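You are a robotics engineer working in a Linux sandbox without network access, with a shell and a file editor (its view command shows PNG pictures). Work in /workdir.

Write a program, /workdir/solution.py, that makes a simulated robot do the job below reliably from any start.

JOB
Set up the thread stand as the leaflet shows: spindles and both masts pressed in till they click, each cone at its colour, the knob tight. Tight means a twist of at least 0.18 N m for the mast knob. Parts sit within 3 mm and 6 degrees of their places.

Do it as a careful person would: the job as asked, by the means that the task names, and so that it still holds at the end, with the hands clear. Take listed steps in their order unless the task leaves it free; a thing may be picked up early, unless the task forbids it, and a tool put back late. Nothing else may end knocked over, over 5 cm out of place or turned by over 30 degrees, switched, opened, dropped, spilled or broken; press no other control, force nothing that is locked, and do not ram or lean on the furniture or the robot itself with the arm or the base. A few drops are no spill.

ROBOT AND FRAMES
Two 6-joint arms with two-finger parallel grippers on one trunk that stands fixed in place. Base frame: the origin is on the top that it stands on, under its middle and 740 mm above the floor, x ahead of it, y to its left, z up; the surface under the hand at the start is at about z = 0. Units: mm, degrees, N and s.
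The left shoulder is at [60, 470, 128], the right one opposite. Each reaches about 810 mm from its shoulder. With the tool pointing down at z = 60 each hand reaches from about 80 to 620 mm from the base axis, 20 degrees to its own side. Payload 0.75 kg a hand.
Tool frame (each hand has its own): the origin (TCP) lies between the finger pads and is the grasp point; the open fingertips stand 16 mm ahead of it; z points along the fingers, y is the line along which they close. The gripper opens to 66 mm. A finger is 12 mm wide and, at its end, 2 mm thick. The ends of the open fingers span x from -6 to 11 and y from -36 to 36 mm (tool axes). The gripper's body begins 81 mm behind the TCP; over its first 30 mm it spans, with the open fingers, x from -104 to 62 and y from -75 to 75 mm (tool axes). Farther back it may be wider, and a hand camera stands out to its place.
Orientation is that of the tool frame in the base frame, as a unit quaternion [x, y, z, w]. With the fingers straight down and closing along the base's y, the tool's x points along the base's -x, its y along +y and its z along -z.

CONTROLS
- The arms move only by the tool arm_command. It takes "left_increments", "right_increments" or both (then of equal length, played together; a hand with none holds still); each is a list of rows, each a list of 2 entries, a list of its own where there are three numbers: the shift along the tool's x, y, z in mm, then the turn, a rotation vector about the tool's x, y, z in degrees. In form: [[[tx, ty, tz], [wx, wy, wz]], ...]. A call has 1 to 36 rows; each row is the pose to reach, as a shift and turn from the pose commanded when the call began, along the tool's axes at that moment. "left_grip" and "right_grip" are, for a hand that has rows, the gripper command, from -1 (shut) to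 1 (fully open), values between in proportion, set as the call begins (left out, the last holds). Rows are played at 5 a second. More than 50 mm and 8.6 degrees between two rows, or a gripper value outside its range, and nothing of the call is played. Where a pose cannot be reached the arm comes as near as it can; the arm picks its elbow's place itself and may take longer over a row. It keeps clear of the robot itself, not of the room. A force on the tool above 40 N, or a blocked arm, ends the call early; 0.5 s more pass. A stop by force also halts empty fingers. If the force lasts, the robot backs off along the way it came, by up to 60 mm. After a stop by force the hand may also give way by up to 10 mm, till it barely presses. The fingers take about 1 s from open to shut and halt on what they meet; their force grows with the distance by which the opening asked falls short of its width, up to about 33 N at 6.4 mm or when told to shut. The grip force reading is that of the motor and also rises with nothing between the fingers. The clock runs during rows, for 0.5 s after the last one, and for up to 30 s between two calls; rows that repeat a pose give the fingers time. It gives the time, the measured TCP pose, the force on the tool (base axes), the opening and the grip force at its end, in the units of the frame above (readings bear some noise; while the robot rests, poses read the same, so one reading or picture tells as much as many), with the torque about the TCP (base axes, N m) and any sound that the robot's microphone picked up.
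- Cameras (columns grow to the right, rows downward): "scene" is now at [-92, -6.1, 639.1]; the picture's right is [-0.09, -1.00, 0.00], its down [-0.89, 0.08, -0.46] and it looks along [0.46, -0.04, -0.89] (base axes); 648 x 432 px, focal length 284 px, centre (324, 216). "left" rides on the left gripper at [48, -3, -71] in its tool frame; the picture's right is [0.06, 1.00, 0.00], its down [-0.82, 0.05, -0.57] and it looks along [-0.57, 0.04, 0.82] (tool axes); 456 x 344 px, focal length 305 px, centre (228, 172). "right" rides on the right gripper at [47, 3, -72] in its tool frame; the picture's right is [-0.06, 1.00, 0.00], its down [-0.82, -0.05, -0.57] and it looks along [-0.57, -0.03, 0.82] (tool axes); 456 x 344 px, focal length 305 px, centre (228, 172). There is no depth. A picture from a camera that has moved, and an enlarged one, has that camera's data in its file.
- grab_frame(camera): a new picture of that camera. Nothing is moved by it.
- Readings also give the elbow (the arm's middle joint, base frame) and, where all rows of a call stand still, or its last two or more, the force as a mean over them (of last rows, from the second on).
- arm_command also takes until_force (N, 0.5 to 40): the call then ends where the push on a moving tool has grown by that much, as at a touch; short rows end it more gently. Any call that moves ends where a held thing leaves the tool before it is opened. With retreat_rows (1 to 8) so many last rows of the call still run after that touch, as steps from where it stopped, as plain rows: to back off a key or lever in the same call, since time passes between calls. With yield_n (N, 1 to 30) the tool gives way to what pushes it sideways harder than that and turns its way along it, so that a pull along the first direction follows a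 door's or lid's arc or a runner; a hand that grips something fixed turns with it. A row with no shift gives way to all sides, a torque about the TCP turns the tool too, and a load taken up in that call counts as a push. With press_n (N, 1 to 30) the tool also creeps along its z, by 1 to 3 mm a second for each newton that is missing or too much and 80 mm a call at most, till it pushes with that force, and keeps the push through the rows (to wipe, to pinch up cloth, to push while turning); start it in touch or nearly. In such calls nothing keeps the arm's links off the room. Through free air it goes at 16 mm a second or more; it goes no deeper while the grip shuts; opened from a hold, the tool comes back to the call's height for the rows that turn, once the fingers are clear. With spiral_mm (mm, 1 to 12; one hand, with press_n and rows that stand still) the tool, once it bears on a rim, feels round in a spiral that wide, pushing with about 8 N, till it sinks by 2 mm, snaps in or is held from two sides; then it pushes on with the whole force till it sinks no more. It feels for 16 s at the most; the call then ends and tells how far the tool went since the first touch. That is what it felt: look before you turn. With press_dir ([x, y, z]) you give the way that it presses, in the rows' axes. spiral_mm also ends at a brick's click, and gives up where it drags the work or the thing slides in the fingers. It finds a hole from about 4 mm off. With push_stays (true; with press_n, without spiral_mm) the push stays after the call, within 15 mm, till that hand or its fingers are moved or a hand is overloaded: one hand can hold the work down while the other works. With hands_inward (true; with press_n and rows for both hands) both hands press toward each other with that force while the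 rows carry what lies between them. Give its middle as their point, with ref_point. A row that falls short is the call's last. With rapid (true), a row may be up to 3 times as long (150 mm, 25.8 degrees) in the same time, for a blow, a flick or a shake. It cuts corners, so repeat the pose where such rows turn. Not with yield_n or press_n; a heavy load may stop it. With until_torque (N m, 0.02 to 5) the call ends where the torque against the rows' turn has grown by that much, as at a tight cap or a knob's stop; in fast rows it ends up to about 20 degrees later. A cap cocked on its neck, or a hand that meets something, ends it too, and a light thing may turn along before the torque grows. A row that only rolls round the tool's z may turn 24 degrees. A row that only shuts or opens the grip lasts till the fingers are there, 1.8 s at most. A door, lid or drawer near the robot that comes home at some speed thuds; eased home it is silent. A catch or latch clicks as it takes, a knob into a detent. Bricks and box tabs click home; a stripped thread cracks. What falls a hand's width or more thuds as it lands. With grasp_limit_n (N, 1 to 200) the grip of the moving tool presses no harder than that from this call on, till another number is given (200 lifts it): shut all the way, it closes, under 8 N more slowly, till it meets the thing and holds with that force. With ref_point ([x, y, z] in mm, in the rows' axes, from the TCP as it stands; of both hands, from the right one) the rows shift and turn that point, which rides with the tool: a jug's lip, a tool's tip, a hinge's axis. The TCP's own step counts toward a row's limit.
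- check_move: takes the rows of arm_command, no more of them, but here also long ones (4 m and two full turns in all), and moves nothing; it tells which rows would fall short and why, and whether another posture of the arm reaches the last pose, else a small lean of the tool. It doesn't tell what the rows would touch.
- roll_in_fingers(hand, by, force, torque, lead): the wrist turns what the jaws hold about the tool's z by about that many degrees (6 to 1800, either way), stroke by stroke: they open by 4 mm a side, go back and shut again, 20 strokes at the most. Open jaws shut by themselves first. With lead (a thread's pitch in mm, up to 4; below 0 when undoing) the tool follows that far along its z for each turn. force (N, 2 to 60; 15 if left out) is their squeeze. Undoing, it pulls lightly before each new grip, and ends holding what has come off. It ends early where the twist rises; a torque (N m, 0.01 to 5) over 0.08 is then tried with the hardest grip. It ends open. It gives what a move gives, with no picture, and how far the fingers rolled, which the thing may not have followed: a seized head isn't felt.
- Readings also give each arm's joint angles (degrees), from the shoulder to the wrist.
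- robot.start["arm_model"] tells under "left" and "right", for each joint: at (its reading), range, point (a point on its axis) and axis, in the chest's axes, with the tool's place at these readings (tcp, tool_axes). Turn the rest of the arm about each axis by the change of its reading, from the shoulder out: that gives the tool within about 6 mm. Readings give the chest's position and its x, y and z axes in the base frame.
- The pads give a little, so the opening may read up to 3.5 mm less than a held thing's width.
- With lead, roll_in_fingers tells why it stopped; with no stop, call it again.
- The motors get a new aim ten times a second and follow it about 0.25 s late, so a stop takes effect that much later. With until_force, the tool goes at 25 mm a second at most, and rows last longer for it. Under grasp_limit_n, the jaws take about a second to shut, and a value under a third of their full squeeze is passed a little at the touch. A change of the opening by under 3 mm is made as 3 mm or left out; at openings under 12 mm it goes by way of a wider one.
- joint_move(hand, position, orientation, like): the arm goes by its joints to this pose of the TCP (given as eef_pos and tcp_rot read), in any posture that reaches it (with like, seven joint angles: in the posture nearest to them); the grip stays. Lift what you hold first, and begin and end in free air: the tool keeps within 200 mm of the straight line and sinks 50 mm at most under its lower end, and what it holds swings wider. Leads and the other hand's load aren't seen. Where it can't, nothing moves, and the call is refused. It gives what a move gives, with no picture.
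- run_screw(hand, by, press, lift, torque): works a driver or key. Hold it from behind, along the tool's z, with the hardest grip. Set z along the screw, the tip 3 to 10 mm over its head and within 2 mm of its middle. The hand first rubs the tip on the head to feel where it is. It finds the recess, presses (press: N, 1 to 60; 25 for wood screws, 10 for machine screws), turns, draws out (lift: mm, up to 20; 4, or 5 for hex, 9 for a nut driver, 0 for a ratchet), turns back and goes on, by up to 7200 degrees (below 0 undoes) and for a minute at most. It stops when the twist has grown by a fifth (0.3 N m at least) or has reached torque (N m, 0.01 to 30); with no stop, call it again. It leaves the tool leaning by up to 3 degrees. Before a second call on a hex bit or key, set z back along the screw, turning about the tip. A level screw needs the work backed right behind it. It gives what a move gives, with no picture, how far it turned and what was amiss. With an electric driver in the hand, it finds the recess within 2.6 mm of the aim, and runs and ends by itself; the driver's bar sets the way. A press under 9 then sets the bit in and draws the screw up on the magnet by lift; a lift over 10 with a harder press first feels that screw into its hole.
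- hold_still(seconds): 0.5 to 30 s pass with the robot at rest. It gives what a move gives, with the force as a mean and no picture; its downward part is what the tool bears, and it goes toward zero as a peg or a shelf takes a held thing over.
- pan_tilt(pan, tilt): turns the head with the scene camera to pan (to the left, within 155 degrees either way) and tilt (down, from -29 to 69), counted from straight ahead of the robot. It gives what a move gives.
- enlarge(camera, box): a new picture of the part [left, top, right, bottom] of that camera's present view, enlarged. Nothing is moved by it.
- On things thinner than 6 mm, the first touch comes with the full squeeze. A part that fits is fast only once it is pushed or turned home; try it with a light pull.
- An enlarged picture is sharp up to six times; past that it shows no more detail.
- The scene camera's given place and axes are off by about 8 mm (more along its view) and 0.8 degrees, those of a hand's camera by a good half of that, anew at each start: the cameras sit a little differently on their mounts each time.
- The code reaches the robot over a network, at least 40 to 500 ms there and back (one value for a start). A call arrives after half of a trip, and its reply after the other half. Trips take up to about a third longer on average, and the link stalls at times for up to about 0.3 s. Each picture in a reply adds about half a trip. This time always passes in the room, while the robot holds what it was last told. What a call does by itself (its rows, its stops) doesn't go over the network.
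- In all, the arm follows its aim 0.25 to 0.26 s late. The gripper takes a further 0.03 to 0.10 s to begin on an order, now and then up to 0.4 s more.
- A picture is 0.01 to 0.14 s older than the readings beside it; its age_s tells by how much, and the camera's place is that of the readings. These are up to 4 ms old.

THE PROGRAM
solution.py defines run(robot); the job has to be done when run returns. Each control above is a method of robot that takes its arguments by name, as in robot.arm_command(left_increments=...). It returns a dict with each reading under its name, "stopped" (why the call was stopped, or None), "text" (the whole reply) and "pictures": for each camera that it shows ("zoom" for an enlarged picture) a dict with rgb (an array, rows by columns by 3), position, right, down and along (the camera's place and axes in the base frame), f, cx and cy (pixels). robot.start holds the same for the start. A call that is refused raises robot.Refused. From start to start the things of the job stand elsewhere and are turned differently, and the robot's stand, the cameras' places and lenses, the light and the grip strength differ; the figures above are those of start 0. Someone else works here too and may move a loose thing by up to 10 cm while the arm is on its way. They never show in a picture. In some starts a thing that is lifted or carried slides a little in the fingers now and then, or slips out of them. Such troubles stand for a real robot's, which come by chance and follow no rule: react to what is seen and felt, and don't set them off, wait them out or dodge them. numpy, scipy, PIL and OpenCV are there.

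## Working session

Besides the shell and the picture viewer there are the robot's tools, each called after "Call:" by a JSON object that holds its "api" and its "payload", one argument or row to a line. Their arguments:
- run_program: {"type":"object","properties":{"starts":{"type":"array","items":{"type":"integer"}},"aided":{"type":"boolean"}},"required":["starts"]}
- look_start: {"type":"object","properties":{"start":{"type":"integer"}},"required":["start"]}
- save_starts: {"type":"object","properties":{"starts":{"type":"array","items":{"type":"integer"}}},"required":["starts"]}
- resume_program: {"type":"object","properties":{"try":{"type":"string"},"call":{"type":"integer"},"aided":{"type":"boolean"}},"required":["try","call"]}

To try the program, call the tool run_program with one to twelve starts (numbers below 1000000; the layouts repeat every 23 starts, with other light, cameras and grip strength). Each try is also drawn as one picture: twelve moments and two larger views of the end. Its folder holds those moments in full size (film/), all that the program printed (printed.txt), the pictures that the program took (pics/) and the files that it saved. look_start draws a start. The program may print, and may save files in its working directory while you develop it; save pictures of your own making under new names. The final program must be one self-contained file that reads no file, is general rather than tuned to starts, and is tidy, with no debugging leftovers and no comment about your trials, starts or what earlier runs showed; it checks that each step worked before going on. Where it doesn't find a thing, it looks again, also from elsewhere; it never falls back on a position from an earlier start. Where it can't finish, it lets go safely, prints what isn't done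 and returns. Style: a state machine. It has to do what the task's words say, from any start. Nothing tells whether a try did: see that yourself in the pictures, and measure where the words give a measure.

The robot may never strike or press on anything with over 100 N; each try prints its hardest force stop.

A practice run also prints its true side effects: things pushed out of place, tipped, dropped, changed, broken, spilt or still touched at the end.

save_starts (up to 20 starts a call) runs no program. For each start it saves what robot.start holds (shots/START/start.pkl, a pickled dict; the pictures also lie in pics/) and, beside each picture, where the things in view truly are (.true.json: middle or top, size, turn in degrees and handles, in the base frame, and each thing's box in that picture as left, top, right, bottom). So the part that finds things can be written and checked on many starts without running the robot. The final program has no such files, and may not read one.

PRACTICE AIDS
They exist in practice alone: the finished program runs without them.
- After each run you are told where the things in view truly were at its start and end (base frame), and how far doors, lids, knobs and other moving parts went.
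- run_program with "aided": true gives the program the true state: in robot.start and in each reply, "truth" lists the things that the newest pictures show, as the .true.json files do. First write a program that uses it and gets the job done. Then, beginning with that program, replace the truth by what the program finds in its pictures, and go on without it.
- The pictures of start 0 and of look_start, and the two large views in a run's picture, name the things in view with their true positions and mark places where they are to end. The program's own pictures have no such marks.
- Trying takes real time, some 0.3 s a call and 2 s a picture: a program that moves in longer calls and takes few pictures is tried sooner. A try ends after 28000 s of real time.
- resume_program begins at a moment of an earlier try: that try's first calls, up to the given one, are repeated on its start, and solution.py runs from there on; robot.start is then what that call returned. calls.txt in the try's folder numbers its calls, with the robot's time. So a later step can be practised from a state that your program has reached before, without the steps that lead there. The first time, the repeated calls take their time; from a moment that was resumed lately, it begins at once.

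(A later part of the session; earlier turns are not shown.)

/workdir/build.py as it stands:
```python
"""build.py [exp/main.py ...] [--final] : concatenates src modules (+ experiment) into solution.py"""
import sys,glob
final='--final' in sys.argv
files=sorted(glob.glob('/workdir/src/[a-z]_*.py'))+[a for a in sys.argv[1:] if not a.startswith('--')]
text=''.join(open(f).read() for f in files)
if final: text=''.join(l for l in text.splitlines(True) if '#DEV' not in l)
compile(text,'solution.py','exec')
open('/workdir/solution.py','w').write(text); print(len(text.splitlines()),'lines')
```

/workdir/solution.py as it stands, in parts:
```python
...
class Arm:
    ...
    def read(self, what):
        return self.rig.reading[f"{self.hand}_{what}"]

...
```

```bash
cd /workdir; sed -n 1,330p src/g_plan.py
```

```text
# ---------------------------------------------------------------- planning hand moves

WALL_ROOM = 85.0                   # the upper arm's corner keeps this far from a wall
SHOULDER_ROOM = 116.0               # the controller keeps the hand this far from its shoulder
PARK = {"left": tool_down((330, 440, 300), -10 * DEG), "right": tool_down((300, -450, 290), 10 * DEG)}
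CRUISE = 135.0                      # long ways are taken at a height that clears any loose part
HEADINGS = np.arange(24) * 15 * DEG
TILTS = np.array([0, 10, 20, -15, 30, -30, 40, -40, 50]) * DEG


def clearance(hand, T, opening, obstacles, load=None):
    """How near the arm comes to anything with its tool at T; far below zero if it cannot be there."""
    q = inverse(hand, T)
    if joint_margin(q) < 0:
        return -100.0
    corner, elbow, wrist, _ = links(hand, q)
    if obstacles.wall_distance[cells(corner)] < WALL_ROOM:
        return -100.0
    points = apply(T, hand_points(round(opening)))
    if load is not None:
        points = np.vstack([points, apply(T, load)])
    forearm = obstacles.clearance(np.linspace(elbow, wrist, 10), 90) - 38
    rail = apply(T, skin(RAIL))
    shoulder = (norm(rail[:, :2] - SHOULDER[hand][:2]) + np.maximum(rail[:, 2] - 200, 0)).min() - SHOULDER_ROOM
    table = min(3 * points[:, 2].min() + 4, points[:len(PALM), 2].min() + 1)
    return min(obstacles.clearance(points), forearm, shoulder, table)


def strain(hand, T):
    """A cost for joints near the ends of their ranges."""
    room = joint_room(inverse(hand, T)) / DEG
    return float(np.sum(np.maximum(1 - room / (20, 10, 30, 40, 20, 50, 12), 0) ** 2 * (1, 1, 3, 1, 1, 1, 2)))


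def find_route(hand, A, B, opening, obstacles, load=None, margin=16.0):
    """Poses to pass through from A to B that keep clear of everything; a load stays upright."""
    ends = [(T, clearance(hand, T, opening, obstacles, load)) for T in (A, B)]

    def needed(T):
        return min(margin, *[start - 1.5 + 0.15 * max(norm((T - end)[:3, 3]) - 25 * (start < 4), 0) for end, start in ends])

    def passable(P, Q):
        poses = between(P, Q, np.linspace(0, 1, int(effort(P, Q) / 16) + 2))
        joints = [inverse(hand, T) for T in poses]
        if any(q is None for q in joints) or np.abs(np.diff(joints, axis=0)).max() > 25 * DEG:
            return False
        order = np.argsort(np.arange(len(poses)) * 0.618 % 1)[::-1]
        return all(clearance(hand, poses[i], opening, obstacles, load) >= needed(poses[i]) for i in order)

    def ways_up(T):
        ways = [shifted(T, UP * rise) for rise in (20, 45, 80, 130, 190)]
        return [T] + list(itertools.takewhile(lambda P: passable(T, P), ways))

    def cost(ends):
        lowest = [apply(T, [TIPS] if load is None else load)[:, 2].min() for T in ends]
        return length([A, *ends, B]) + min(gap(A, B), 300) / 100 * np.maximum(CRUISE - np.array(lowest), 0).sum()

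    starts, goals = ways_up(A), ways_up(B)
    for P, Q in sorted(itertools.product(starts, goals), key=cost):
        if passable(P, Q):
            return [P] * (P is not A) + [Q] + [B] * (Q is not B)
    random = np.random.default_rng(0)
    trees = [[[A, P] for P in starts[-2:]], [[B, Q] for Q in goals[-2:]]]
    for attempt in range(400):
        middle = between(A, B, [random.uniform()])[0]
        scatter = min(40 + 2 * attempt, 160)
        R = rot_z(random.uniform(-np.pi, np.pi) * min(0.2 + attempt / 40, 1)) @ middle[:3, :3]
        if load is None and attempt % 2:
            R = tool_down((0, 0, 0), heading_of(pose(R=R)))[:3, :3]
        via = pose([*(middle[:2, 3] + random.normal(0, scatter, 2)), random.uniform(150, 370)], R)
        if clearance(hand, via, opening, obstacles, load) < margin:
            continue
        joined = []
        for tree in trees:
            nearest = sorted(tree, key=lambda way: length(way + [via]))[:4]
            joined.append(next((way for way in nearest if passable(way[-1], via)), None))
            if joined[-1]:
                tree.append(joined[-1] + [via])
        if all(joined):
            return joined[0][1:] + [via] + joined[1][::-1]
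    raise Setback(f"the {hand} hand found no clear way")


def length(poses):
    return sum(effort(P, Q) for P, Q in zip(poses, poses[1:]))


def holding(kind, spin, tilt):
    """The tool's pose in a part's frame when it holds the part."""
    T = tool_down((0, 0, 0), spin, tilt)
    return shifted(T, UP * kind.grip - apply(T, PAD))


def grasp(P, kind, spin, tilt):
    """The tool's pose on a part at P, drawn back as far as the fingertips need to clear the table."""
    T = P @ holding(kind, spin, tilt)
    lowest = apply(T, finger_points(0, 1, back=16))[:, 2].min()
    return backed(T, max(1 - lowest, 0) / max(-T[2, 2], 0.5))


def wide_for(kind):
    return min(kind.width + 20, 64)


def backed(T, by):
    """The tool drawn back along its own axis."""
    return T @ pose((0, 0, -by))


def stand_off(kind):
    """How far the hand stays back from a part to look at it."""
    return kind.height - kind.grip + 28


def best_spin(hand, kind, P, tilt, rise, obstacles, extra=None):
    """The best way round to hold a part at P, open, back off and be higher by rise; (cost, spin)."""
    best = (np.inf, None)
    if norm(P[:2, 3] - SHOULDER[hand][:2]) > 605 + 200 * abs(np.sin(tilt)):
        return best
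    for spin in np.arange(kind.sides) * 2 * np.pi / kind.sides if kind.sides else HEADINGS:
        T = P @ holding(kind, spin, tilt)
        if abs(T[2, 1]) > 0.15 or T[2, 2] > -0.4:
            continue
        T = grasp(P, kind, spin, tilt)
        poses = [T, backed(T, stand_off(kind)), shifted(T, UP * rise)]
        if min(joint_margin(inverse(hand, S)) for S in poses) < 2 * DEG:
            continue
        cost = max(strain(hand, S) for S in poses) + obstacles.dislike(T) + (extra(T) if extra else 0)
        if cost < best[0]:
            room = min(clearance(hand, S, wide_for(kind), obstacles) for S in poses)
            cost += max(1 - room / 20, 0) ** 2 * 3 + (0 if room > 4 else 5 if room > 0.5 else np.inf)
            best = min(best, (cost, spin), key=lambda b: b[0])
    return best


@dataclass
class Carry:
    """One hand takes a thing and sets it down at goal: on the stand at seat, in the rack, or on the table."""

    thing: Thing
    goal: np.ndarray
    seat: float
    hand: str
    tilt: float
    cost: float = 0.0
    pick_tilt: float = 0.0
    pick_spin: float = 0.0
    place_spin: float = 0.0
    slot: tuple = None
    tries: int = 0

    def depth(self):
        """How far the part sinks into its place."""
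        kind = self.thing.kind
        return RACK.height - self.slot[2] if self.slot else 0 if self.seat is None else kind.entry - kind.seat

    def rise_at_pick(self):
        return 35 if self.thing.pose[2, 3] > 2 else 20

    def rise_at_goal(self):
        """How far above its place the part waits for a last look."""
        return self.depth() + (24 if self.goal[2, 3] < 100 else 14)

    def plan_placing(self, obstacles):
        cost, self.place_spin = best_spin(self.hand, self.thing.kind, self.goal, self.tilt, self.rise_at_goal(), obstacles)
        self.cost += cost
        return cost < np.inf


def tilts_for(thing, goal):
    """How the hand may be tilted on a part as it sets it down and as it takes it: (tilt, cost, tilt).

    The table leaves room to turn a fallen part by little over a right angle; it drops the rest of the way.
    """
    if is_upright(thing.pose):
        low, high = thing.kind.tilts
        return [(tilt, (tilt / (30 * DEG)) ** 2, tilt) for tilt in TILTS if low - 1e-6 < tilt < high + 1e-6]
    before, after = lean_of(thing.pose), lean_of(goal)
    mean, rest = (before + after) / 2, max(before - after - 94 * DEG, 0) / 2
    return [(side * (mean + more - rest), (more / (25 * DEG)) ** 2, side * (mean + more + rest))
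            for more in np.array([0, 4, -4, 8, -8, 20, -20, 35, -35]) * DEG for side in (1, -1) if rest < 11 * DEG]


def plan_carry(thing, goal, seat, obstacles):
    """The best way for one hand to carry a thing to goal; None if there is none."""
    kind, best = thing.kind, None
    for tilts, hand in itertools.product(tilts_for(thing, goal), HANDS):
        carry = Carry(thing, goal, seat, hand, *tilts)
        plan_picking = functools.partial(best_spin, hand, kind, thing.pose, carry.pick_tilt, carry.rise_at_pick(), obstacles)
        if (best and best.cost < carry.cost) or not (is_upright(thing.pose) or plan_picking()[0] < np.inf):
            continue
        if not carry.plan_placing(obstacles):
            continue
        roll = inverse(hand, grasp(goal, kind, carry.place_spin, carry.tilt))[5]
        cost, carry.pick_spin = plan_picking(lambda T: 0.05 * abs(inverse(hand, T)[5] - roll))
        carry.cost += cost
        if carry.cost < (best.cost if best else np.inf):
            best = carry
    return best


def plan_press(point, obstacles, preferred):
    """The best hand and tool pose to press straight down on a point with the fingertips."""
    options = []
    for hand, tilt, heading in itertools.product(HANDS, TILTS[:3], HEADINGS):
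        T = tool_down((0, 0, 0), heading, tilt)
        T = shifted(T, point - apply(T, TIPS))
        above = shifted(T, UP * 14)
        if joint_margin(inverse(hand, above)) > 2 * DEG and joint_margin(inverse(hand, T)) > 2 * DEG:
            out = T[:2, 3] - SHOULDER[hand][:2]
            askew = abs(wrap(heading - np.arctan2(out[1], out[0])))
            cost = strain(hand, above) + (tilt / (20 * DEG)) ** 2 + 0.2 * askew + (hand != preferred)
            cost += obstacles.dislike(T)
            options.append((cost, hand, T))
    for _, hand, T in sorted(options, key=lambda option: option[0]):
        if clearance(hand, T, 20, obstacles) > 7:
            return hand, T
    raise Setback("no hand can press there")


def plan_inspection(thing, obstacles):
    """Hands and tool poses from which to look at a part, the best first and no two alike."""
    options, chosen = [], []
    for hand, tilt, heading in itertools.product(HANDS, TILTS[:7], HEADINGS[::2]):
        T = backed(thing.pose @ holding(thing.kind, heading, tilt), stand_off(thing.kind))
        if joint_margin(inverse(hand, T)) > 2 * DEG:
            options.append((strain(hand, T) + (tilt / (20 * DEG)) ** 2, hand, T))
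    for _, hand, T in sorted(options, key=lambda option: option[0]):
        if len(chosen) < 2 and all(effort(T, S) > 200 for _, S in chosen) and clearance(hand, T, 66, obstacles) > 12:
            chosen.append((hand, T))
    return chosen


def plan_looks(hand, targets, obstacles, count, margin, distances=(210, 330)):
    """Tool poses, as unlike each other as may be, from which the hand's camera sees the targets."""
    random, options = np.random.default_rng(1), []
    for _ in range(400):
        T = tool_down((0, 0, 0), random.uniform(-np.pi, np.pi), random.uniform(-20, 35) * DEG)
        sight = np.array([48, 0, -71]) + np.array([-0.42, 0, 0.91]) * random.uniform(*distances)
        T = shifted(T, targets[random.integers(len(targets))] - apply(T, sight))
        q = inverse(hand, T)
        if joint_margin(q) > 10 * DEG and abs(q[5]) < 125 * DEG and clearance(hand, T, 66, obstacles) > margin:
            options.append((q, T))
    if not options:
        return []
    joints = np.array([q for q, _ in options]) * (2, 1, 1, 1, 1, 0.5)
    chosen = [norm(joints - joints.mean(0)).argmin()]
    while len(chosen) < min(count, len(options)):
        chosen.append(np.min([norm(joints - joints[i]) for i in chosen], 0).argmax())
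    return [options[i][1] for i in chosen[:1] + sorted(chosen[1:], key=lambda i: joints[i, 5])]


# ---------------------------------------------------------------- planning the job

def seats_for(kind):
    return list(SEATS.values()) if kind in ORDER[:3] else [0.0]


def seated(kind, base, seat):
    return base @ pose((seat, 0, kind.seat))


def obstacles_when(world, thing, base):
    """The obstacles there will be when it is this part's turn, with the base at this pose."""
    turn_of = ORDER.index(thing.kind)
    fitted = [Thing(kind, seated(kind, base, seat)) for kind in ORDER[:turn_of] for seat in seats_for(kind)]
    fitted += [Thing(t.kind, seated(t.kind, base, t.seat)) for t in world.fitted if t.kind is thing.kind]
    waiting = [t for t in world.racked() + world.loose if ORDER.index(t.kind) >= turn_of and not t.same(thing)]
    return fitted + [Thing(BASE, base), world.rack], waiting


def can_be_fitted(world, thing, at, base):
    """Whether one hand will be able to take a part from at straight to its place."""
    stand, waiting = obstacles_when(world, thing, base)
    seat = max(free_seats(world, thing), key=lambda x: norm(apply(base, (x, 0, 0)) - SHOULDER["right"]))
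    obstacles = Obstacles(stand + waiting, world.wall_distance)
    carry = plan_carry(Thing(thing.kind, at), seated(thing.kind, base, seat), seat, obstacles)
    return carry is not None and carry.cost < 5


def spots_for(world, thing, keep_out):
    """Poses on the bare table with room for a part all round."""
    blocked = ~(world.bare | footprint(thing.pose, thing.kind.solids, 30))
    blocked = distance_to(distance_to(~blocked) > 5) <= 5
    blocked |= keep_out | (world.wall_distance < 40) | (GRID[..., 0] < 10) | (np.abs(GRID[..., 1]) > 540)
    for other in [MOUNTS] + world.things():
        if not other.same(thing):
            blocked |= footprint(other.pose, other.kind.solids, 8)
    room = distance_to(blocked)
    _, _, half_x, half_y, radius = thing.kind.solids[0][:5]
    points = GRID[::5, ::5].reshape(-1, 2)
    spine = np.linspace(-half_x, half_x, 21)[:, None] if thing.kind is BAR else np.zeros((1, 1))
    for yaw in np.arange(0, 180, 15) * DEG if thing.kind.sides else (0.0,):
        spare = room[cells(points[:, None] + spine * rot_z(yaw)[:2, 0])].min(1) - 1.3 * half_y - radius
        for point, extra in zip(points[spare > 10], spare[spare > 10]):
            yield flat(*point, yaw), extra


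def plan_set_aside(world, thing, base, keep_out, only_useful=False):
    """A carry to a spot on the table from which the part can be fitted when its turn comes."""
    seat = SEATS[thing.colour] if thing.kind is CONE else 0.0
    stand = Thing(BASE, base)
    takers = [hand for hand in HANDS if norm(apply(base, (seat, 0, 0))[:2] - SHOULDER[hand][:2]) < 590] or HANDS
    givers = [hand for hand in HANDS if norm(thing.pose[:2, 3] - SHOULDER[hand][:2]) < 660] or HANDS

    def cost(spot):
        T, spare = spot
        reach = {hand: norm(T[:2, 3] - SHOULDER[hand][:2]) for hand in HANDS}
        far = sum(min(max(reach[hand] - 500, 280 - reach[hand], 0) for hand in hands) for hands in (givers, takers))
        return (far / 40 + max(35 - spare, 0) / 12 + gap(T, thing.pose) / 400
                + max(elbow_room(thing.kind) + 15 - distance_from_row(stand.pose, T), 0) / 8)

    obstacles, spots = world.obstacles(thing), sorted(spots_for(world, thing, keep_out), key=cost)
    limit, options = 5 if is_upright(thing.pose) else 8, []
    for T in unlike([T for T, _ in spots], 40):
        if carry := plan_carry(thing, T, None, obstacles):
            useful = can_be_fitted(world, thing, T, base)
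            if useful and carry.cost < limit:
                return carry
            options.append((max(carry.cost, limit) + 2 * (not useful), carry))
    cost, fallback = min(options, key=lambda option: option[0], default=(np.inf, None))
    if cost > limit + 2 and not is_upright(thing.pose):
        roomy = unlike([T for T, spare in spots if spare > thing.kind.height / 2 + 5], 10)
        return plan_turning(thing, roomy, obstacles) or fallback
    return None if only_useful else fallback


def unlike(poses, count):
```

```bash
cd /workdir; sed -n 331,600p src/g_plan.py
```

```text
    """The first few poses, leaving out those that are much like one before."""
    chosen = []
    for T in poses:
        if len(chosen) < count and all(gap(T, S) + 100 * abs(wrap(yaw_of(T) - yaw_of(S), np.pi)) > 35 for S in chosen):
            chosen.append(T)
    return chosen


def plan_turning(thing, spots, obstacles):
    """A carry that lays a fallen part on its side in such a way that a hand can stand it up."""
    options = []
    for T in spots:
        for yaw in HEADINGS[::3]:
            goal = flat(*T[:2, 3], yaw) @ thing.kind.lying
            first = plan_carry(thing, goal, None, obstacles)
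            second = first and plan_carry(Thing(thing.kind, goal), T, None, obstacles)
            options += [(first.cost + 2 * second.cost, first)] if second else []
        if len(options) > 4:
            break
    return min(options, key=lambda option: option[0], default=(0, None))[1]


def plan_tipping(bar, obstacles):
    """A hand, and the poses in which it takes the guide bar on its edge and leans it past its balance."""
    foot, options = flat(*bar.middle()[:2], yaw_of(bar.pose)), []
    for aside, side in itertools.product((0, 25, -25, 50, -50), (1, -1)):
        passed = [apply(foot @ flat(0, y), BAR.skin) for y in np.linspace(0, aside - 19 * side, 4)]
        if obstacles.clearance(passed[-1]) < 10 or obstacles.clearance(np.vstack(passed[1:])) < 0:
            continue
        leant = foot @ pose((0, aside, 11), turn((side * 45 * DEG, 0, 0)))
        for hand, along, spin, tilt in itertools.product(HANDS, (0, 40, -40), (0, np.pi), TILTS[:5]):
            hold = tool_down((along, 0, 11), spin, tilt) @ pose(-TIPS)
            poses = [backed(foot @ hold, 35), foot @ hold, shifted(foot @ hold, UP * 10), leant @ hold, backed(leant @ hold, 35)]
            room = min(clearance(hand, T, 30, obstacles) for T in poses)
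            if room > 3:
                cost = max(strain(hand, T) + obstacles.dislike(T) for T in poses) + abs(tilt) + abs(along) / 40
                options.append((cost + max(1 - room / 15, 0) * 3 + abs(aside) / 100, hand, poses))
    if not options:
        raise Setback("no hand can tip the guide bar over")
    return min(options, key=lambda option: option[0])[1:]


def plan_putting_down(world, carry):
    """A carry that gets the part in hand back into the rack or onto the table."""
    thing = carry.thing
    slots = [slot for slot in RACK_SLOTS if slot[0] is thing.kind and slot not in world.slots]
    goals = [(world.rack.pose @ pose((x, 0, z)), (kind, x, z)) for kind, x, z in slots]
    spots = sorted(spots_for(world, thing, False), key=lambda s: gap(s[0], thing.pose) + 8 * max(35 - s[1], 0))
    goals += [(T if is_upright(carry.goal) else T @ thing.kind.lying, None) for T, _ in spots[:400:8]]
    obstacles = world.obstacles()
    for goal, slot in goals:
        down = Carry(thing, goal, None, carry.hand, carry.tilt, slot=slot)
        if down.plan_placing(obstacles):
            return down
    raise Setback(f"there is no room to put the {thing} down")


def distance_from_row(base, T):
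    return outside(block(145, 0, 0, 0), apply(inv(base), T[:3, 3]))


def elbow_room(kind):
    """How far a loose part has to be from the row of seats for the hand to get at it."""
    return {BAR: 100, KNOB: 90, CONE: 85}.get(kind, 75)


# ---------------------------------------------------------------- planning where the base goes

GYRATION = 170.0    # how the base's friction resists turning, against sliding
DETOURS = [(1, 0), (1, -25 * DEG), (1, 25 * DEG), (0.5, 0), (0.6, -50 * DEG), (0.6, 50 * DEG)]


def pulled(base, seat, to, steps):
    """The poses that the base passes through when the seat at one end is pulled straight to a point."""
    poses = [base]
    step = (to - apply(base, (seat, 0, 0))[:2]) / steps
    for _ in range(steps):
        lever = poses[-1][:2, 1] * seat / GYRATION
        slide = np.linalg.solve(np.eye(2) + np.outer(lever, lever), step)
        poses.append(flat(*(poses[-1][:2, 3] + slide), yaw_of(poses[-1]) + lever @ slide / GYRATION))
    return poses


@dataclass
class Pull:
    """A hand grips an end seat of the base, its fingers one behind the other, and slides it."""

    hand: str
    grip: np.ndarray    # the tool's pose in the base's frame
    poses: list         # the base's poses on the way


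def plan_pull(base, seat, to, obstacles):
    way = to - apply(base, (seat, 0, 0))[:2]
    poses = pulled(base, seat, to, int(norm(way) / 12) + 1)
    if min(obstacles.fixed.clearance(apply(B, skin(BASE.solids[0]))) for B in poses[1:]) < obstacles.gap:
        return None
    options = []
    for hand, side, tilt in itertools.product(HANDS, (-1, 1), (0, 15 * DEG)):
        T = tool_down((0, 0, 0), np.arctan2(way[1], way[0]) + side * np.pi / 2 - yaw_of(poses[len(poses) // 2]), tilt)
        grip = shifted(T, (seat, 0, SEAT_TOP - 0.5) - apply(T, PAD))
        tools = [backed(poses[0] @ grip, 45), poses[0] @ grip, poses[-1] @ grip, backed(poses[-1] @ grip, 30)]
        if min(joint_margin(inverse(hand, S)) for S in tools) > 6 * DEG:
            options.append((max(strain(hand, S) for S in tools) + 4 * tilt, hand, grip))
    for _, hand, grip in sorted(options, key=lambda option: option[0]):
        if min(clearance(hand, B @ grip, 66, obstacles.tall) for B in poses[::-2] + poses[:1]) > 8:
            return Pull(hand, grip, poses)
    return None


def workable(base, slack=0.0):
    """Whether the right hand can turn the knob and reach every seat with the base here."""
    reach = norm(apply(base, [(x, 0, 0) for x in (0, -145, 145)])[:, :2] - SHOULDER["right"][:2])
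    return (reach[0] < 444 + slack and reach[1:].max() < 582 + slack and norm(base[:2, 3]) > 195 - slack
            and apply(base, skin(BASE.solids[0], 200.0))[:, 0].min() > 10 - slack)


def plan_pulls(base, goal, obstacles):
    """Pulls at the two ends in turn that bring the base near goal; None if they don't."""
    pulls = []
    for _ in range(6):
        errors = {seat: apply(goal, (seat, 0, 0))[:2] - apply(base, (seat, 0, 0))[:2] for seat in (-145.0, 145.0)}
        if max(map(norm, errors.values())) < 25 and workable(base, 6):
            return pulls
        pull = None
        for seat, (share, veer) in itertools.product(sorted(errors, key=lambda x: -norm(errors[x])), DETOURS):
            way = rot_z(veer)[:2, :2] @ errors[seat]
            way *= share * min(1, 130 / (abs(way @ base[:2, 1]) + 1), 200 / (norm(way) + 1))
            if not pull and norm(way) > (8 if (share, veer) == DETOURS[0] else 35):
                pull = plan_pull(base, seat, apply(base, (seat, 0, 0))[:2] + way, obstacles)
        if not pull:
            return None
        pulls.append(pull)
        base = pull.poses[-1]
    return None


class Move:
    """A plan to bring the base to goal: the pulls, and the loose parts that are in the way."""

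    def __init__(self, world, goal):
        self.goal, self.cost = goal, np.inf
        self.fixed = Obstacles([world.rack], world.wall_distance)
        self.tall = Obstacles([world.rack, *world.racked()], world.wall_distance)
        self.gap = min(14, self.fixed.clearance(apply(world.base.pose, skin(BASE.solids[0]))) - 2)
        self.pulls = plan_pulls(world.base.pose, goal, self)
        if self.pulls is None:
            return
        self.poses = [B for pull in self.pulls for B in pull.poses[1:]]
        self.end = self.poses[-1] if self.poses else world.base.pose
        self.in_the_way = [t for t in world.loose if self.is_hindered_by(t, world)]
        self.cost = (sum(0.4 + length(pull.poses) / 400 for pull in self.pulls) + len(self.in_the_way)
                     + working_cost(self.end[None])[0])

    def is_hindered_by(self, thing, world):
        if not self.pulls:
            return False
        points = apply(thing.pose, skin(thing.kind.solids[0]))
        nearest = [outside(BASE.solids[0], apply(inv(B), points)).min() for B in [world.base.pose] + self.poses]
        if min(nearest[1:]) < min(15, nearest[0] - 2) or distance_from_row(self.end, thing.pose) < elbow_room(thing.kind):
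            return True
        alone = Obstacles([thing], world.wall_distance)
        return thing.kind.height > 50 and any(
            clearance(pull.hand, B @ pull.grip, 66, alone) < 8 for pull in self.pulls for B in pull.poses[::2])

    def swept(self):
        return np.any([footprint(B, BASE.solids[:1], 12) for B in self.poses], 0)


def working_cost(bases):
    """For each pose of the base, a cost for the long reaches and hand-overs that it needs."""
    seats = bases[:, None, :2, 3] + np.array(list(SEATS.values()))[:, None] * bases[:, None, :2, 0]
    left, right = (norm(seats - SHOULDER[hand][:2]) for hand in HANDS)
    near_pole = np.maximum(170 - norm(seats).min(1), 0) / 50
    return np.clip((left - 540) / 110, 0, 1).sum(1) * 0.7 + (np.maximum(right - 530, 0) / 70).sum(1) + near_pole


def plan_move(world):
    """The cheapest Move to a pose where the arms can do the whole job."""
    now = world.base.pose
    goals = np.array([flat(*(SHOULDER["right"][:2] + reach * rot_z(bearing)[:2, 0]), yaw_of(now) + turned)
                      for reach in (440, 425, 410) for bearing in np.arange(40, 82, 2) * DEG
                      for turned in np.arange(-70, 71, 5) * DEG])
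    goals = goals[[workable(goal) for goal in goals]]

    def nearest(thing):
        points = apply(thing.pose, skin(thing.kind.solids[0], 20.0))
        return outside(BASE.solids[0], (points - goals[:, None, :3, 3]) @ goals[:, :3, :3]).min(1)
    ends = np.array([(-145, 0, 0, 1), (145, 0, 0, 1)]).T
    costs = working_cost(goals) + norm(((goals - now) @ ends).transpose(0, 2, 1)).sum(1) / 250
    costs += sum(nearest(thing) < 20 for thing in world.loose)
    costs[(nearest(world.rack) < 20) | (nearest(MOUNTS) < 20)] = np.inf
    moves = []
    for i in np.argsort(costs)[:np.isfinite(costs).sum()]:
        move = Move(world, goals[i])
        moves += [move] if move.pulls is not None else []
        if len(moves) == 40:
            break
    if not moves:
        raise Setback("there is no way to slide the base within reach")
    return min(moves, key=lambda move: move.cost)


# ---------------------------------------------------------------- what to do next

def due(world):
    """The kind of part that the leaflet has next; None once all are fitted."""
    return next((kind for kind in ORDER if sum(t.kind is kind for t in world.fitted) < len(seats_for(kind))), None)


def free_seats(world, thing):
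    taken = [t.seat for t in world.fitted if t.kind is thing.kind]
    seats = [SEATS[thing.colour]] if thing.kind is CONE else seats_for(thing.kind)
    return [seat for seat in seats if seat not in taken]


def plan_clearing(world):
    """A carry that takes a waiting part from beside the base, where the parts before it would shut it in."""
    base = world.base.pose
    for thing in world.loose:
        if (is_upright(thing.pose) and distance_from_row(base, thing.pose) < elbow_room(thing.kind) + 10
                and not can_be_fitted(world, thing, thing.pose, base)):
            if carry := plan_set_aside(world, thing, base, False, only_useful=True):
                return carry
    return None


def plan_fitting(world, things):
    """A carry that fits one of these parts, or else stands it where it can be fitted from, or clears its surroundings."""
    base, options = world.base.pose, []
    for thing in things:
        shoulder = SHOULDER["left" if thing.pose[1, 3] > 100 else "right"]
        reach, seat = max((norm((apply(base, (x, 0, 0)) - shoulder)[:2]), x) for x in free_seats(world, thing))
        rank = (not thing.is_astray(), -round(reach), thing.slot[1] if thing.slot else gap(thing.pose, base))
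        options.append((rank, seat, thing))
    for limit, (_, seat, thing) in itertools.product((5, np.inf), sorted(options, key=lambda option: option[0])):
        if is_upright(thing.pose):
            carry = plan_carry(thing, seated(thing.kind, base, seat), seat, world.obstacles(thing))
            if carry and carry.cost < limit:
                return carry
        only_useful = limit < np.inf and is_upright(thing.pose)
        if thing.slot is None and (carry := plan_set_aside(world, thing, base, False, only_useful)):
            return carry
    for thing in things:
        around = footprint(thing.pose, thing.kind.solids, 100)
        for other in sorted(world.loose, key=lambda t: gap(t.pose, thing.pose)):
            if other is not thing and (around & footprint(other.pose, other.kind.solids, 0)).any():
                if carry := plan_set_aside(world, other, base, around):
                    return carry
    raise Setback(f"no hand can get the {things[0]} to its place")
```

```bash
cd /workdir; grep -n -A70 "tighten" runs/053_start152/log.txt | grep -v glide | cut -c1-220 | tail -60
```

```text
599:== #531 tighten t=1232
600-   #533 knob q=0.76 n=49 d [-0.5 -0.5  0.1  0.  -0.   0. ] at [270.4 -76.6 261.1]
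601-      roll -149.3 lag -0.7 [267.99 -76.85 302.24] F [2.1, 5.4, 2.3] M [-0.06, 0.05, 0.02] 45.4
605-      opening 0 28.8 32.8
606-      bear [270.34 -75.52 283.32] [0.4, -1.7, 8.6]
607-      roll 149.7 lag 0.3 [269.84 -75.47 282.45] F [1.6, -1.5, 7.6] M [-0.12, 0.18, 0.03] 28.5
608-      opening 44 43.5 0.1
609-      roll -149.4 lag -0.6 [268.72 -73.42 285.14] F [0.4, 0.3, -0.4] M [0.03, -0.02, 0.01] 43.5
611-      opening 0 28.5 32.6
612-      roll 150.0 lag -0.0 [269.34 -76.6  281.45] F [2.0, 1.0, -4.4] M [-0.04, -0.01, 0.0] 28.5
613-      opening 44 43.5 0.1
614-      roll -149.3 lag -0.7 [268.87 -76.16 282.46] F [0.8, 1.6, 0.5] M [0.04, 0.01, 0.0] 43.5
617-      opening 0 28.8 33.1
618-      roll 149.9 lag 0.1 [270.06 -77.78 281.09] F [-0.7, -1.5, -8.5] M [0.0, -0.15, 0.06] 28.8
619-      opening 44 43.8 0.0
620-      roll -149.5 lag -0.5 [269.5  -77.99 285.42] F [0.7, 0.8, -0.1] M [-0.03, -0.01, -0.02] 43.8
622-      opening 0 28.2 33.0
623-      roll 149.3 lag 0.7 [270.14 -75.81 278.27] F [-1.8, -1.7, -0.6] M [0.09, -0.08, 0.03] 28.2
624-      opening 44 44.2 0.1
625-      roll -149.2 lag -0.8 [269.99 -75.74 277.49] F [-1.7, -3.6, -2.5] M [0.11, -0.01, -0.01] 44.2
626-      opening 0 28.2 33.1
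627-      roll 149.7 lag 0.3 [270.14 -75.55 276.54] F [-1.1, -3.9, 0.0] M [0.07, 0.03, 0.03] 28.2
628-      opening 44 44.2 0.1
629-      roll -149.4 lag -0.6 [270.8  -75.17 275.33] F [-1.5, -2.1, -1.0] M [0.04, -0.04, -0.01] 44.2
632-      opening 0 28.8 32.6
633-      roll 149.7 lag 0.3 [270.04 -77.89 280.65] F [4.1, 4.7, 0.9] M [-0.13, -0.26, 0.01] 28.8
634-      opening 44 43.8 0.1
635-      roll -148.9 lag -1.1 [268.92 -78.59 281.91] F [0.0, 0.3, 0.0] M [0.0, 0.02, 0.01] 43.8
637-      opening 0 28.8 33.0
638-      roll 149.8 lag 0.2 [270.31 -76.03 277.76] F [0.1, -1.3, -0.5] M [0.02, -0.17, -0.01] 28.8
639-      opening 44 43.8 0.0
640-      roll -149.2 lag -0.8 [269.8  -75.48 274.97] F [-1.6, -1.7, -2.0] M [-0.01, 0.07, -0.05] 43.8
642-      opening 0 28.8 32.8
643-      #577 arm_command ['stopped in row 9 (right hand): the torque grew by the amount asked; the commanded pose is now the measured one']
644-      roll -64.7 lag 0.0 [270.29 -77.11 282.61] F [-0.2, 0.2, -0.2] M [0.07, 0.02, -0.47] 28.5
645-      roll -65.1 lag 1.4 [270.25 -77.21 282.58] F [-0.6, -0.8, -0.7] M [-0.01, 0.02, -0.21] 28.5
646-      roll -65.0 lag 2.3 [270.25 -77.21 282.58] F [0.0, -1.7, 0.4] M [0.07, -0.07, 0.0] 28.5
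647-      roll -64.8 lag 3.1 [270.21 -77.12 282.58] F [1.3, 1.0, 0.8] M [0.05, -0.07, 0.25] 28.5
648-      roll -64.2 lag 3.5 [270.18 -76.71 282.61] F [0.7, 0.1, 2.7] M [0.09, -0.07, 0.34] 28.5
649-      opening 44 44.5 0.1
651-== #584 choose t=1384
652-== #584 finish t=1384
```

```bash
cd /workdir; grep -h "examine_" runs/04[0-9]*/log.txt runs/05*/log.txt | awk '{print $2,$3,$4}' | uniq | sort | awk '{split($2,a,"="); if (a[2]>0.44) print}' | tr '\n' ';' | cut -c1-6000; echo; python3 build.py --final; awk 'length>120{n++} END{print n}' solution.py; awk 'length>110{n++} END{print n}' solution.py;  awk 'length>120{print FILENAME":"FNR": "length}' src/[a-h]_*.py | wc -l; python3 build.py
```

```text
examine_bar q=0.76 n=324;examine_bar q=0.78 n=175;examine_bar q=0.78 n=334;examine_cone q=0.61 n=175;examine_cone q=0.68 n=256;examine_cone q=0.71 n=279;examine_cone q=0.72 n=213;examine_cone q=0.79 n=259;examine_cone q=0.80 n=211;examine_cone q=0.83 n=213;examine_cone q=0.84 n=227;examine_extension q=0.52 n=89;examine_extension q=0.76 n=231;examine_extension q=0.76 n=235;examine_extension q=0.77 n=237;examine_extension q=0.77 n=237;examine_holder q=0.65 n=112;examine_holder q=0.73 n=127;examine_holder q=0.74 n=125;examine_holder q=0.89 n=150;examine_holder q=0.93 n=158;examine_holder q=0.94 n=157;examine_knob q=0.67 n=128;examine_knob q=0.72 n=150;examine_knob q=0.74 n=156;examine_knob q=0.84 n=167;examine_knob q=0.91 n=307;examine_mast q=0.66 n=149;examine_spindle q=0.45 n=106;examine_spindle q=0.45 n=32;examine_spindle q=0.45 n=61;examine_spindle q=0.45 n=69;examine_spindle q=0.45 n=70;examine_spindle q=0.46 n=73;examine_spindle q=0.46 n=74;examine_spindle q=0.46 n=74;examine_spindle q=0.47 n=64;examine_spindle q=0.47 n=65;examine_spindle q=0.47 n=66;examine_spindle q=0.47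 n=67;examine_spindle q=0.48 n=39;examine_spindle q=0.48 n=53;examine_spindle q=0.48 n=85;examine_spindle q=0.49 n=53;examine_spindle q=0.49 n=93;examine_spindle q=0.50 n=55;examine_spindle q=0.50 n=57;examine_spindle q=0.50 n=78;examine_spindle q=0.51 n=57;examine_spindle q=0.52 n=54;examine_spindle q=0.52 n=56;examine_spindle q=0.52 n=56;examine_spindle q=0.53 n=50;examine_spindle q=0.53 n=52;examine_spindle q=0.53 n=52;examine_spindle q=0.53 n=54;examine_spindle q=0.53 n=57;examine_spindle q=0.53 n=58;examine_spindle q=0.53 n=60;examine_spindle q=0.53 n=83;examine_spindle q=0.53 n=88;examine_spindle q=0.54 n=62;examine_spindle q=0.54 n=87;examine_spindle q=0.55 n=58;examine_spindle q=0.56 n=108;examine_spindle q=0.56 n=38;examine_spindle q=0.56 n=85;examine_spindle q=0.57 n=66;examine_spindle q=0.58 n=65;examine_spindle q=0.59 n=110;examine_spindle q=0.60 n=84;examine_spindle q=0.63 n=60;examine_spindle q=0.65 n=96;examine_spindle q=0.65 n=98;examine_spindle q=0.66 n=14;examine_spindle q=0.66 n=83;examine_spindle q=0.67 n=107;examine_spindle q=0.67 n=121;examine_spindle q=0.68 n=106;examine_spindle q=0.68 n=110;examine_spindle q=0.68 n=83;examine_spindle q=0.70 n=110;examine_spindle q=0.70 n=112;examine_spindle q=0.70 n=147;examine_spindle q=0.71 n=145;examine_spindle q=0.71 n=82;examine_spindle q=0.71 n=94;examine_spindle q=0.72 n=148;examine_spindle q=0.73 n=148;examine_spindle q=0.73 n=150;examine_spindle q=0.74 n=151;examine_spindle q=0.75 n=154;examine_spindle q=0.75 n=161;examine_spindle q=0.77 n=148;examine_spindle q=0.80 n=103;examine_spindle q=0.81 n=107;examine_spindle q=0.81 n=84;examine_spindle q=0.85 n=91;

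2595 lines
14
80
27
2668 lines
```

```bash
cd /workdir; cat > unused.py <<'E'
import ast,re,sys,collections
src=open('/workdir/solution.py').read(); t=ast.parse(src)
names=collections.Counter(re.findall(r'[A-Za-z_]\w*',src))
for n in ast.walk(t):
    if isinstance(n,(ast.FunctionDef,ast.ClassDef)):
        if names[n.name]<2: print('def',n.name,n.lineno)
    if isinstance(n,ast.FunctionDef):
        loads={x.id for x in ast.walk(n) if isinstance(x,ast.Name) and isinstance(x.ctx,ast.Load)}
        for x in ast.walk(n):
            if isinstance(x,ast.Name) and isinstance(x.ctx,ast.Store) and x.id not in loads and x.id!='_': print('local',n.name,x.id,x.lineno)
        for a in n.args.args:
            if a.arg not in loads and a.arg!='self': print('arg',n.name,a.arg)
loads={x.attr for x in ast.walk(t) if isinstance(x,ast.Attribute) and isinstance(x.ctx,ast.Load)}
for x in ast.walk(t):
    if isinstance(x,ast.Attribute) and isinstance(x.ctx,ast.Store) and x.attr not in loads: print('attr',x.attr,x.lineno)
gl={x.id for x in ast.walk(t) if isinstance(x,ast.Name) and isinstance(x.ctx,ast.Load)}
for n in t.body:
    if isinstance(n,ast.Assign):
        for x in ast.walk(n.targets[0]):
            if isinstance(x,ast.Name) and x.id not in gl: print('global',x.id)
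import builtins
st={x.id for x in ast.walk(t) if isinstance(x,ast.Name) and isinstance(x.ctx,ast.Store)}|{n.name for n in ast.walk(t) if isinstance(n,(ast.FunctionDef,ast.ClassDef))}|{a.arg for a in ast.walk(t) if isinstance(a,ast.arg)}|{(a.asname or a.name) for n in ast.walk(t) if isinstance(n,(ast.Import,ast.ImportFrom)) for a in n.names}|{h.name for h in ast.walk(t) if isinstance(h,ast.ExceptHandler)}
print('undefined',gl-st-set(dir(builtins)))
E
python3 build.py --final; python3 unused.py; awk 'length>120{print FNR": "$0}' solution.py; python3 build.py; python3 --version
```

```text
2595 lines
def __str__ 1115
undefined set()
373:             free = [all(cv2.pointPolygonTest(b, p, False) < 0 for b in borders) for p in seen(points + 0.7 * out).tolist()]
677:         height, slope = min((np.max(half * np.cos(s) + (z - self.height / 2) * np.sin(s)), s) for s in np.arange(0, 30, 0.5) * DEG)
727:                  profile=((9.3, 0), (9.3, 22), (7.7, 22), (7.7, 90), (4.8, 90), (4.8, 104), (2.6, 104), (2.6, 115)), contrast=ANY,
995:         joints = np.linspace(inverse(self.hand, self.pose()), inverse(self.hand, T), int(effort(self.pose(), T) / 30) + 2)
1384:         missing = [Thing(kind, None, colour) for kind, colour, count in self.WANTED if known.count((kind, colour)) < count]
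1518:         return min(margin, *[start - 1.5 + 0.15 * max(norm((T - end)[:3, 3]) - 25 * (start < 4), 0) for end, start in ends])
1643:         cost, self.place_spin = best_spin(self.hand, self.thing.kind, self.goal, self.tilt, self.rise_at_goal(), obstacles)
1667:         plan_picking = functools.partial(best_spin, hand, kind, thing.pose, carry.pick_tilt, carry.rise_at_pick(), obstacles)
1839:             poses = [backed(foot @ hold, 35), foot @ hold, shifted(foot @ hold, UP * 10), leant @ hold, backed(leant @ hold, 35)]
1966:         if min(nearest[1:]) < min(15, nearest[0] - 2) or distance_from_row(self.end, thing.pose) < elbow_room(thing.kind):
2035:     """A carry that fits one of these parts, or else stands it where it can be fitted from, or clears its surroundings."""
2113:         if self.calibrated_at is None or not self.world.fitted and effort(self.calibrated_at, self.world.base.pose) > 30:
2214:         self.world.move_base(shifted(reached @ inv(pull.grip), (apply(arm.pose(), PAD) - apply(reached, PAD)) * (1, 1, 0)))
2466:             thing.suspect = not is_upright(thing.pose) or (self.lost_at is not None and norm((thing.middle() - self.lost_at)[:2]) < 30)
2668 lines
Python 3.13.15
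```

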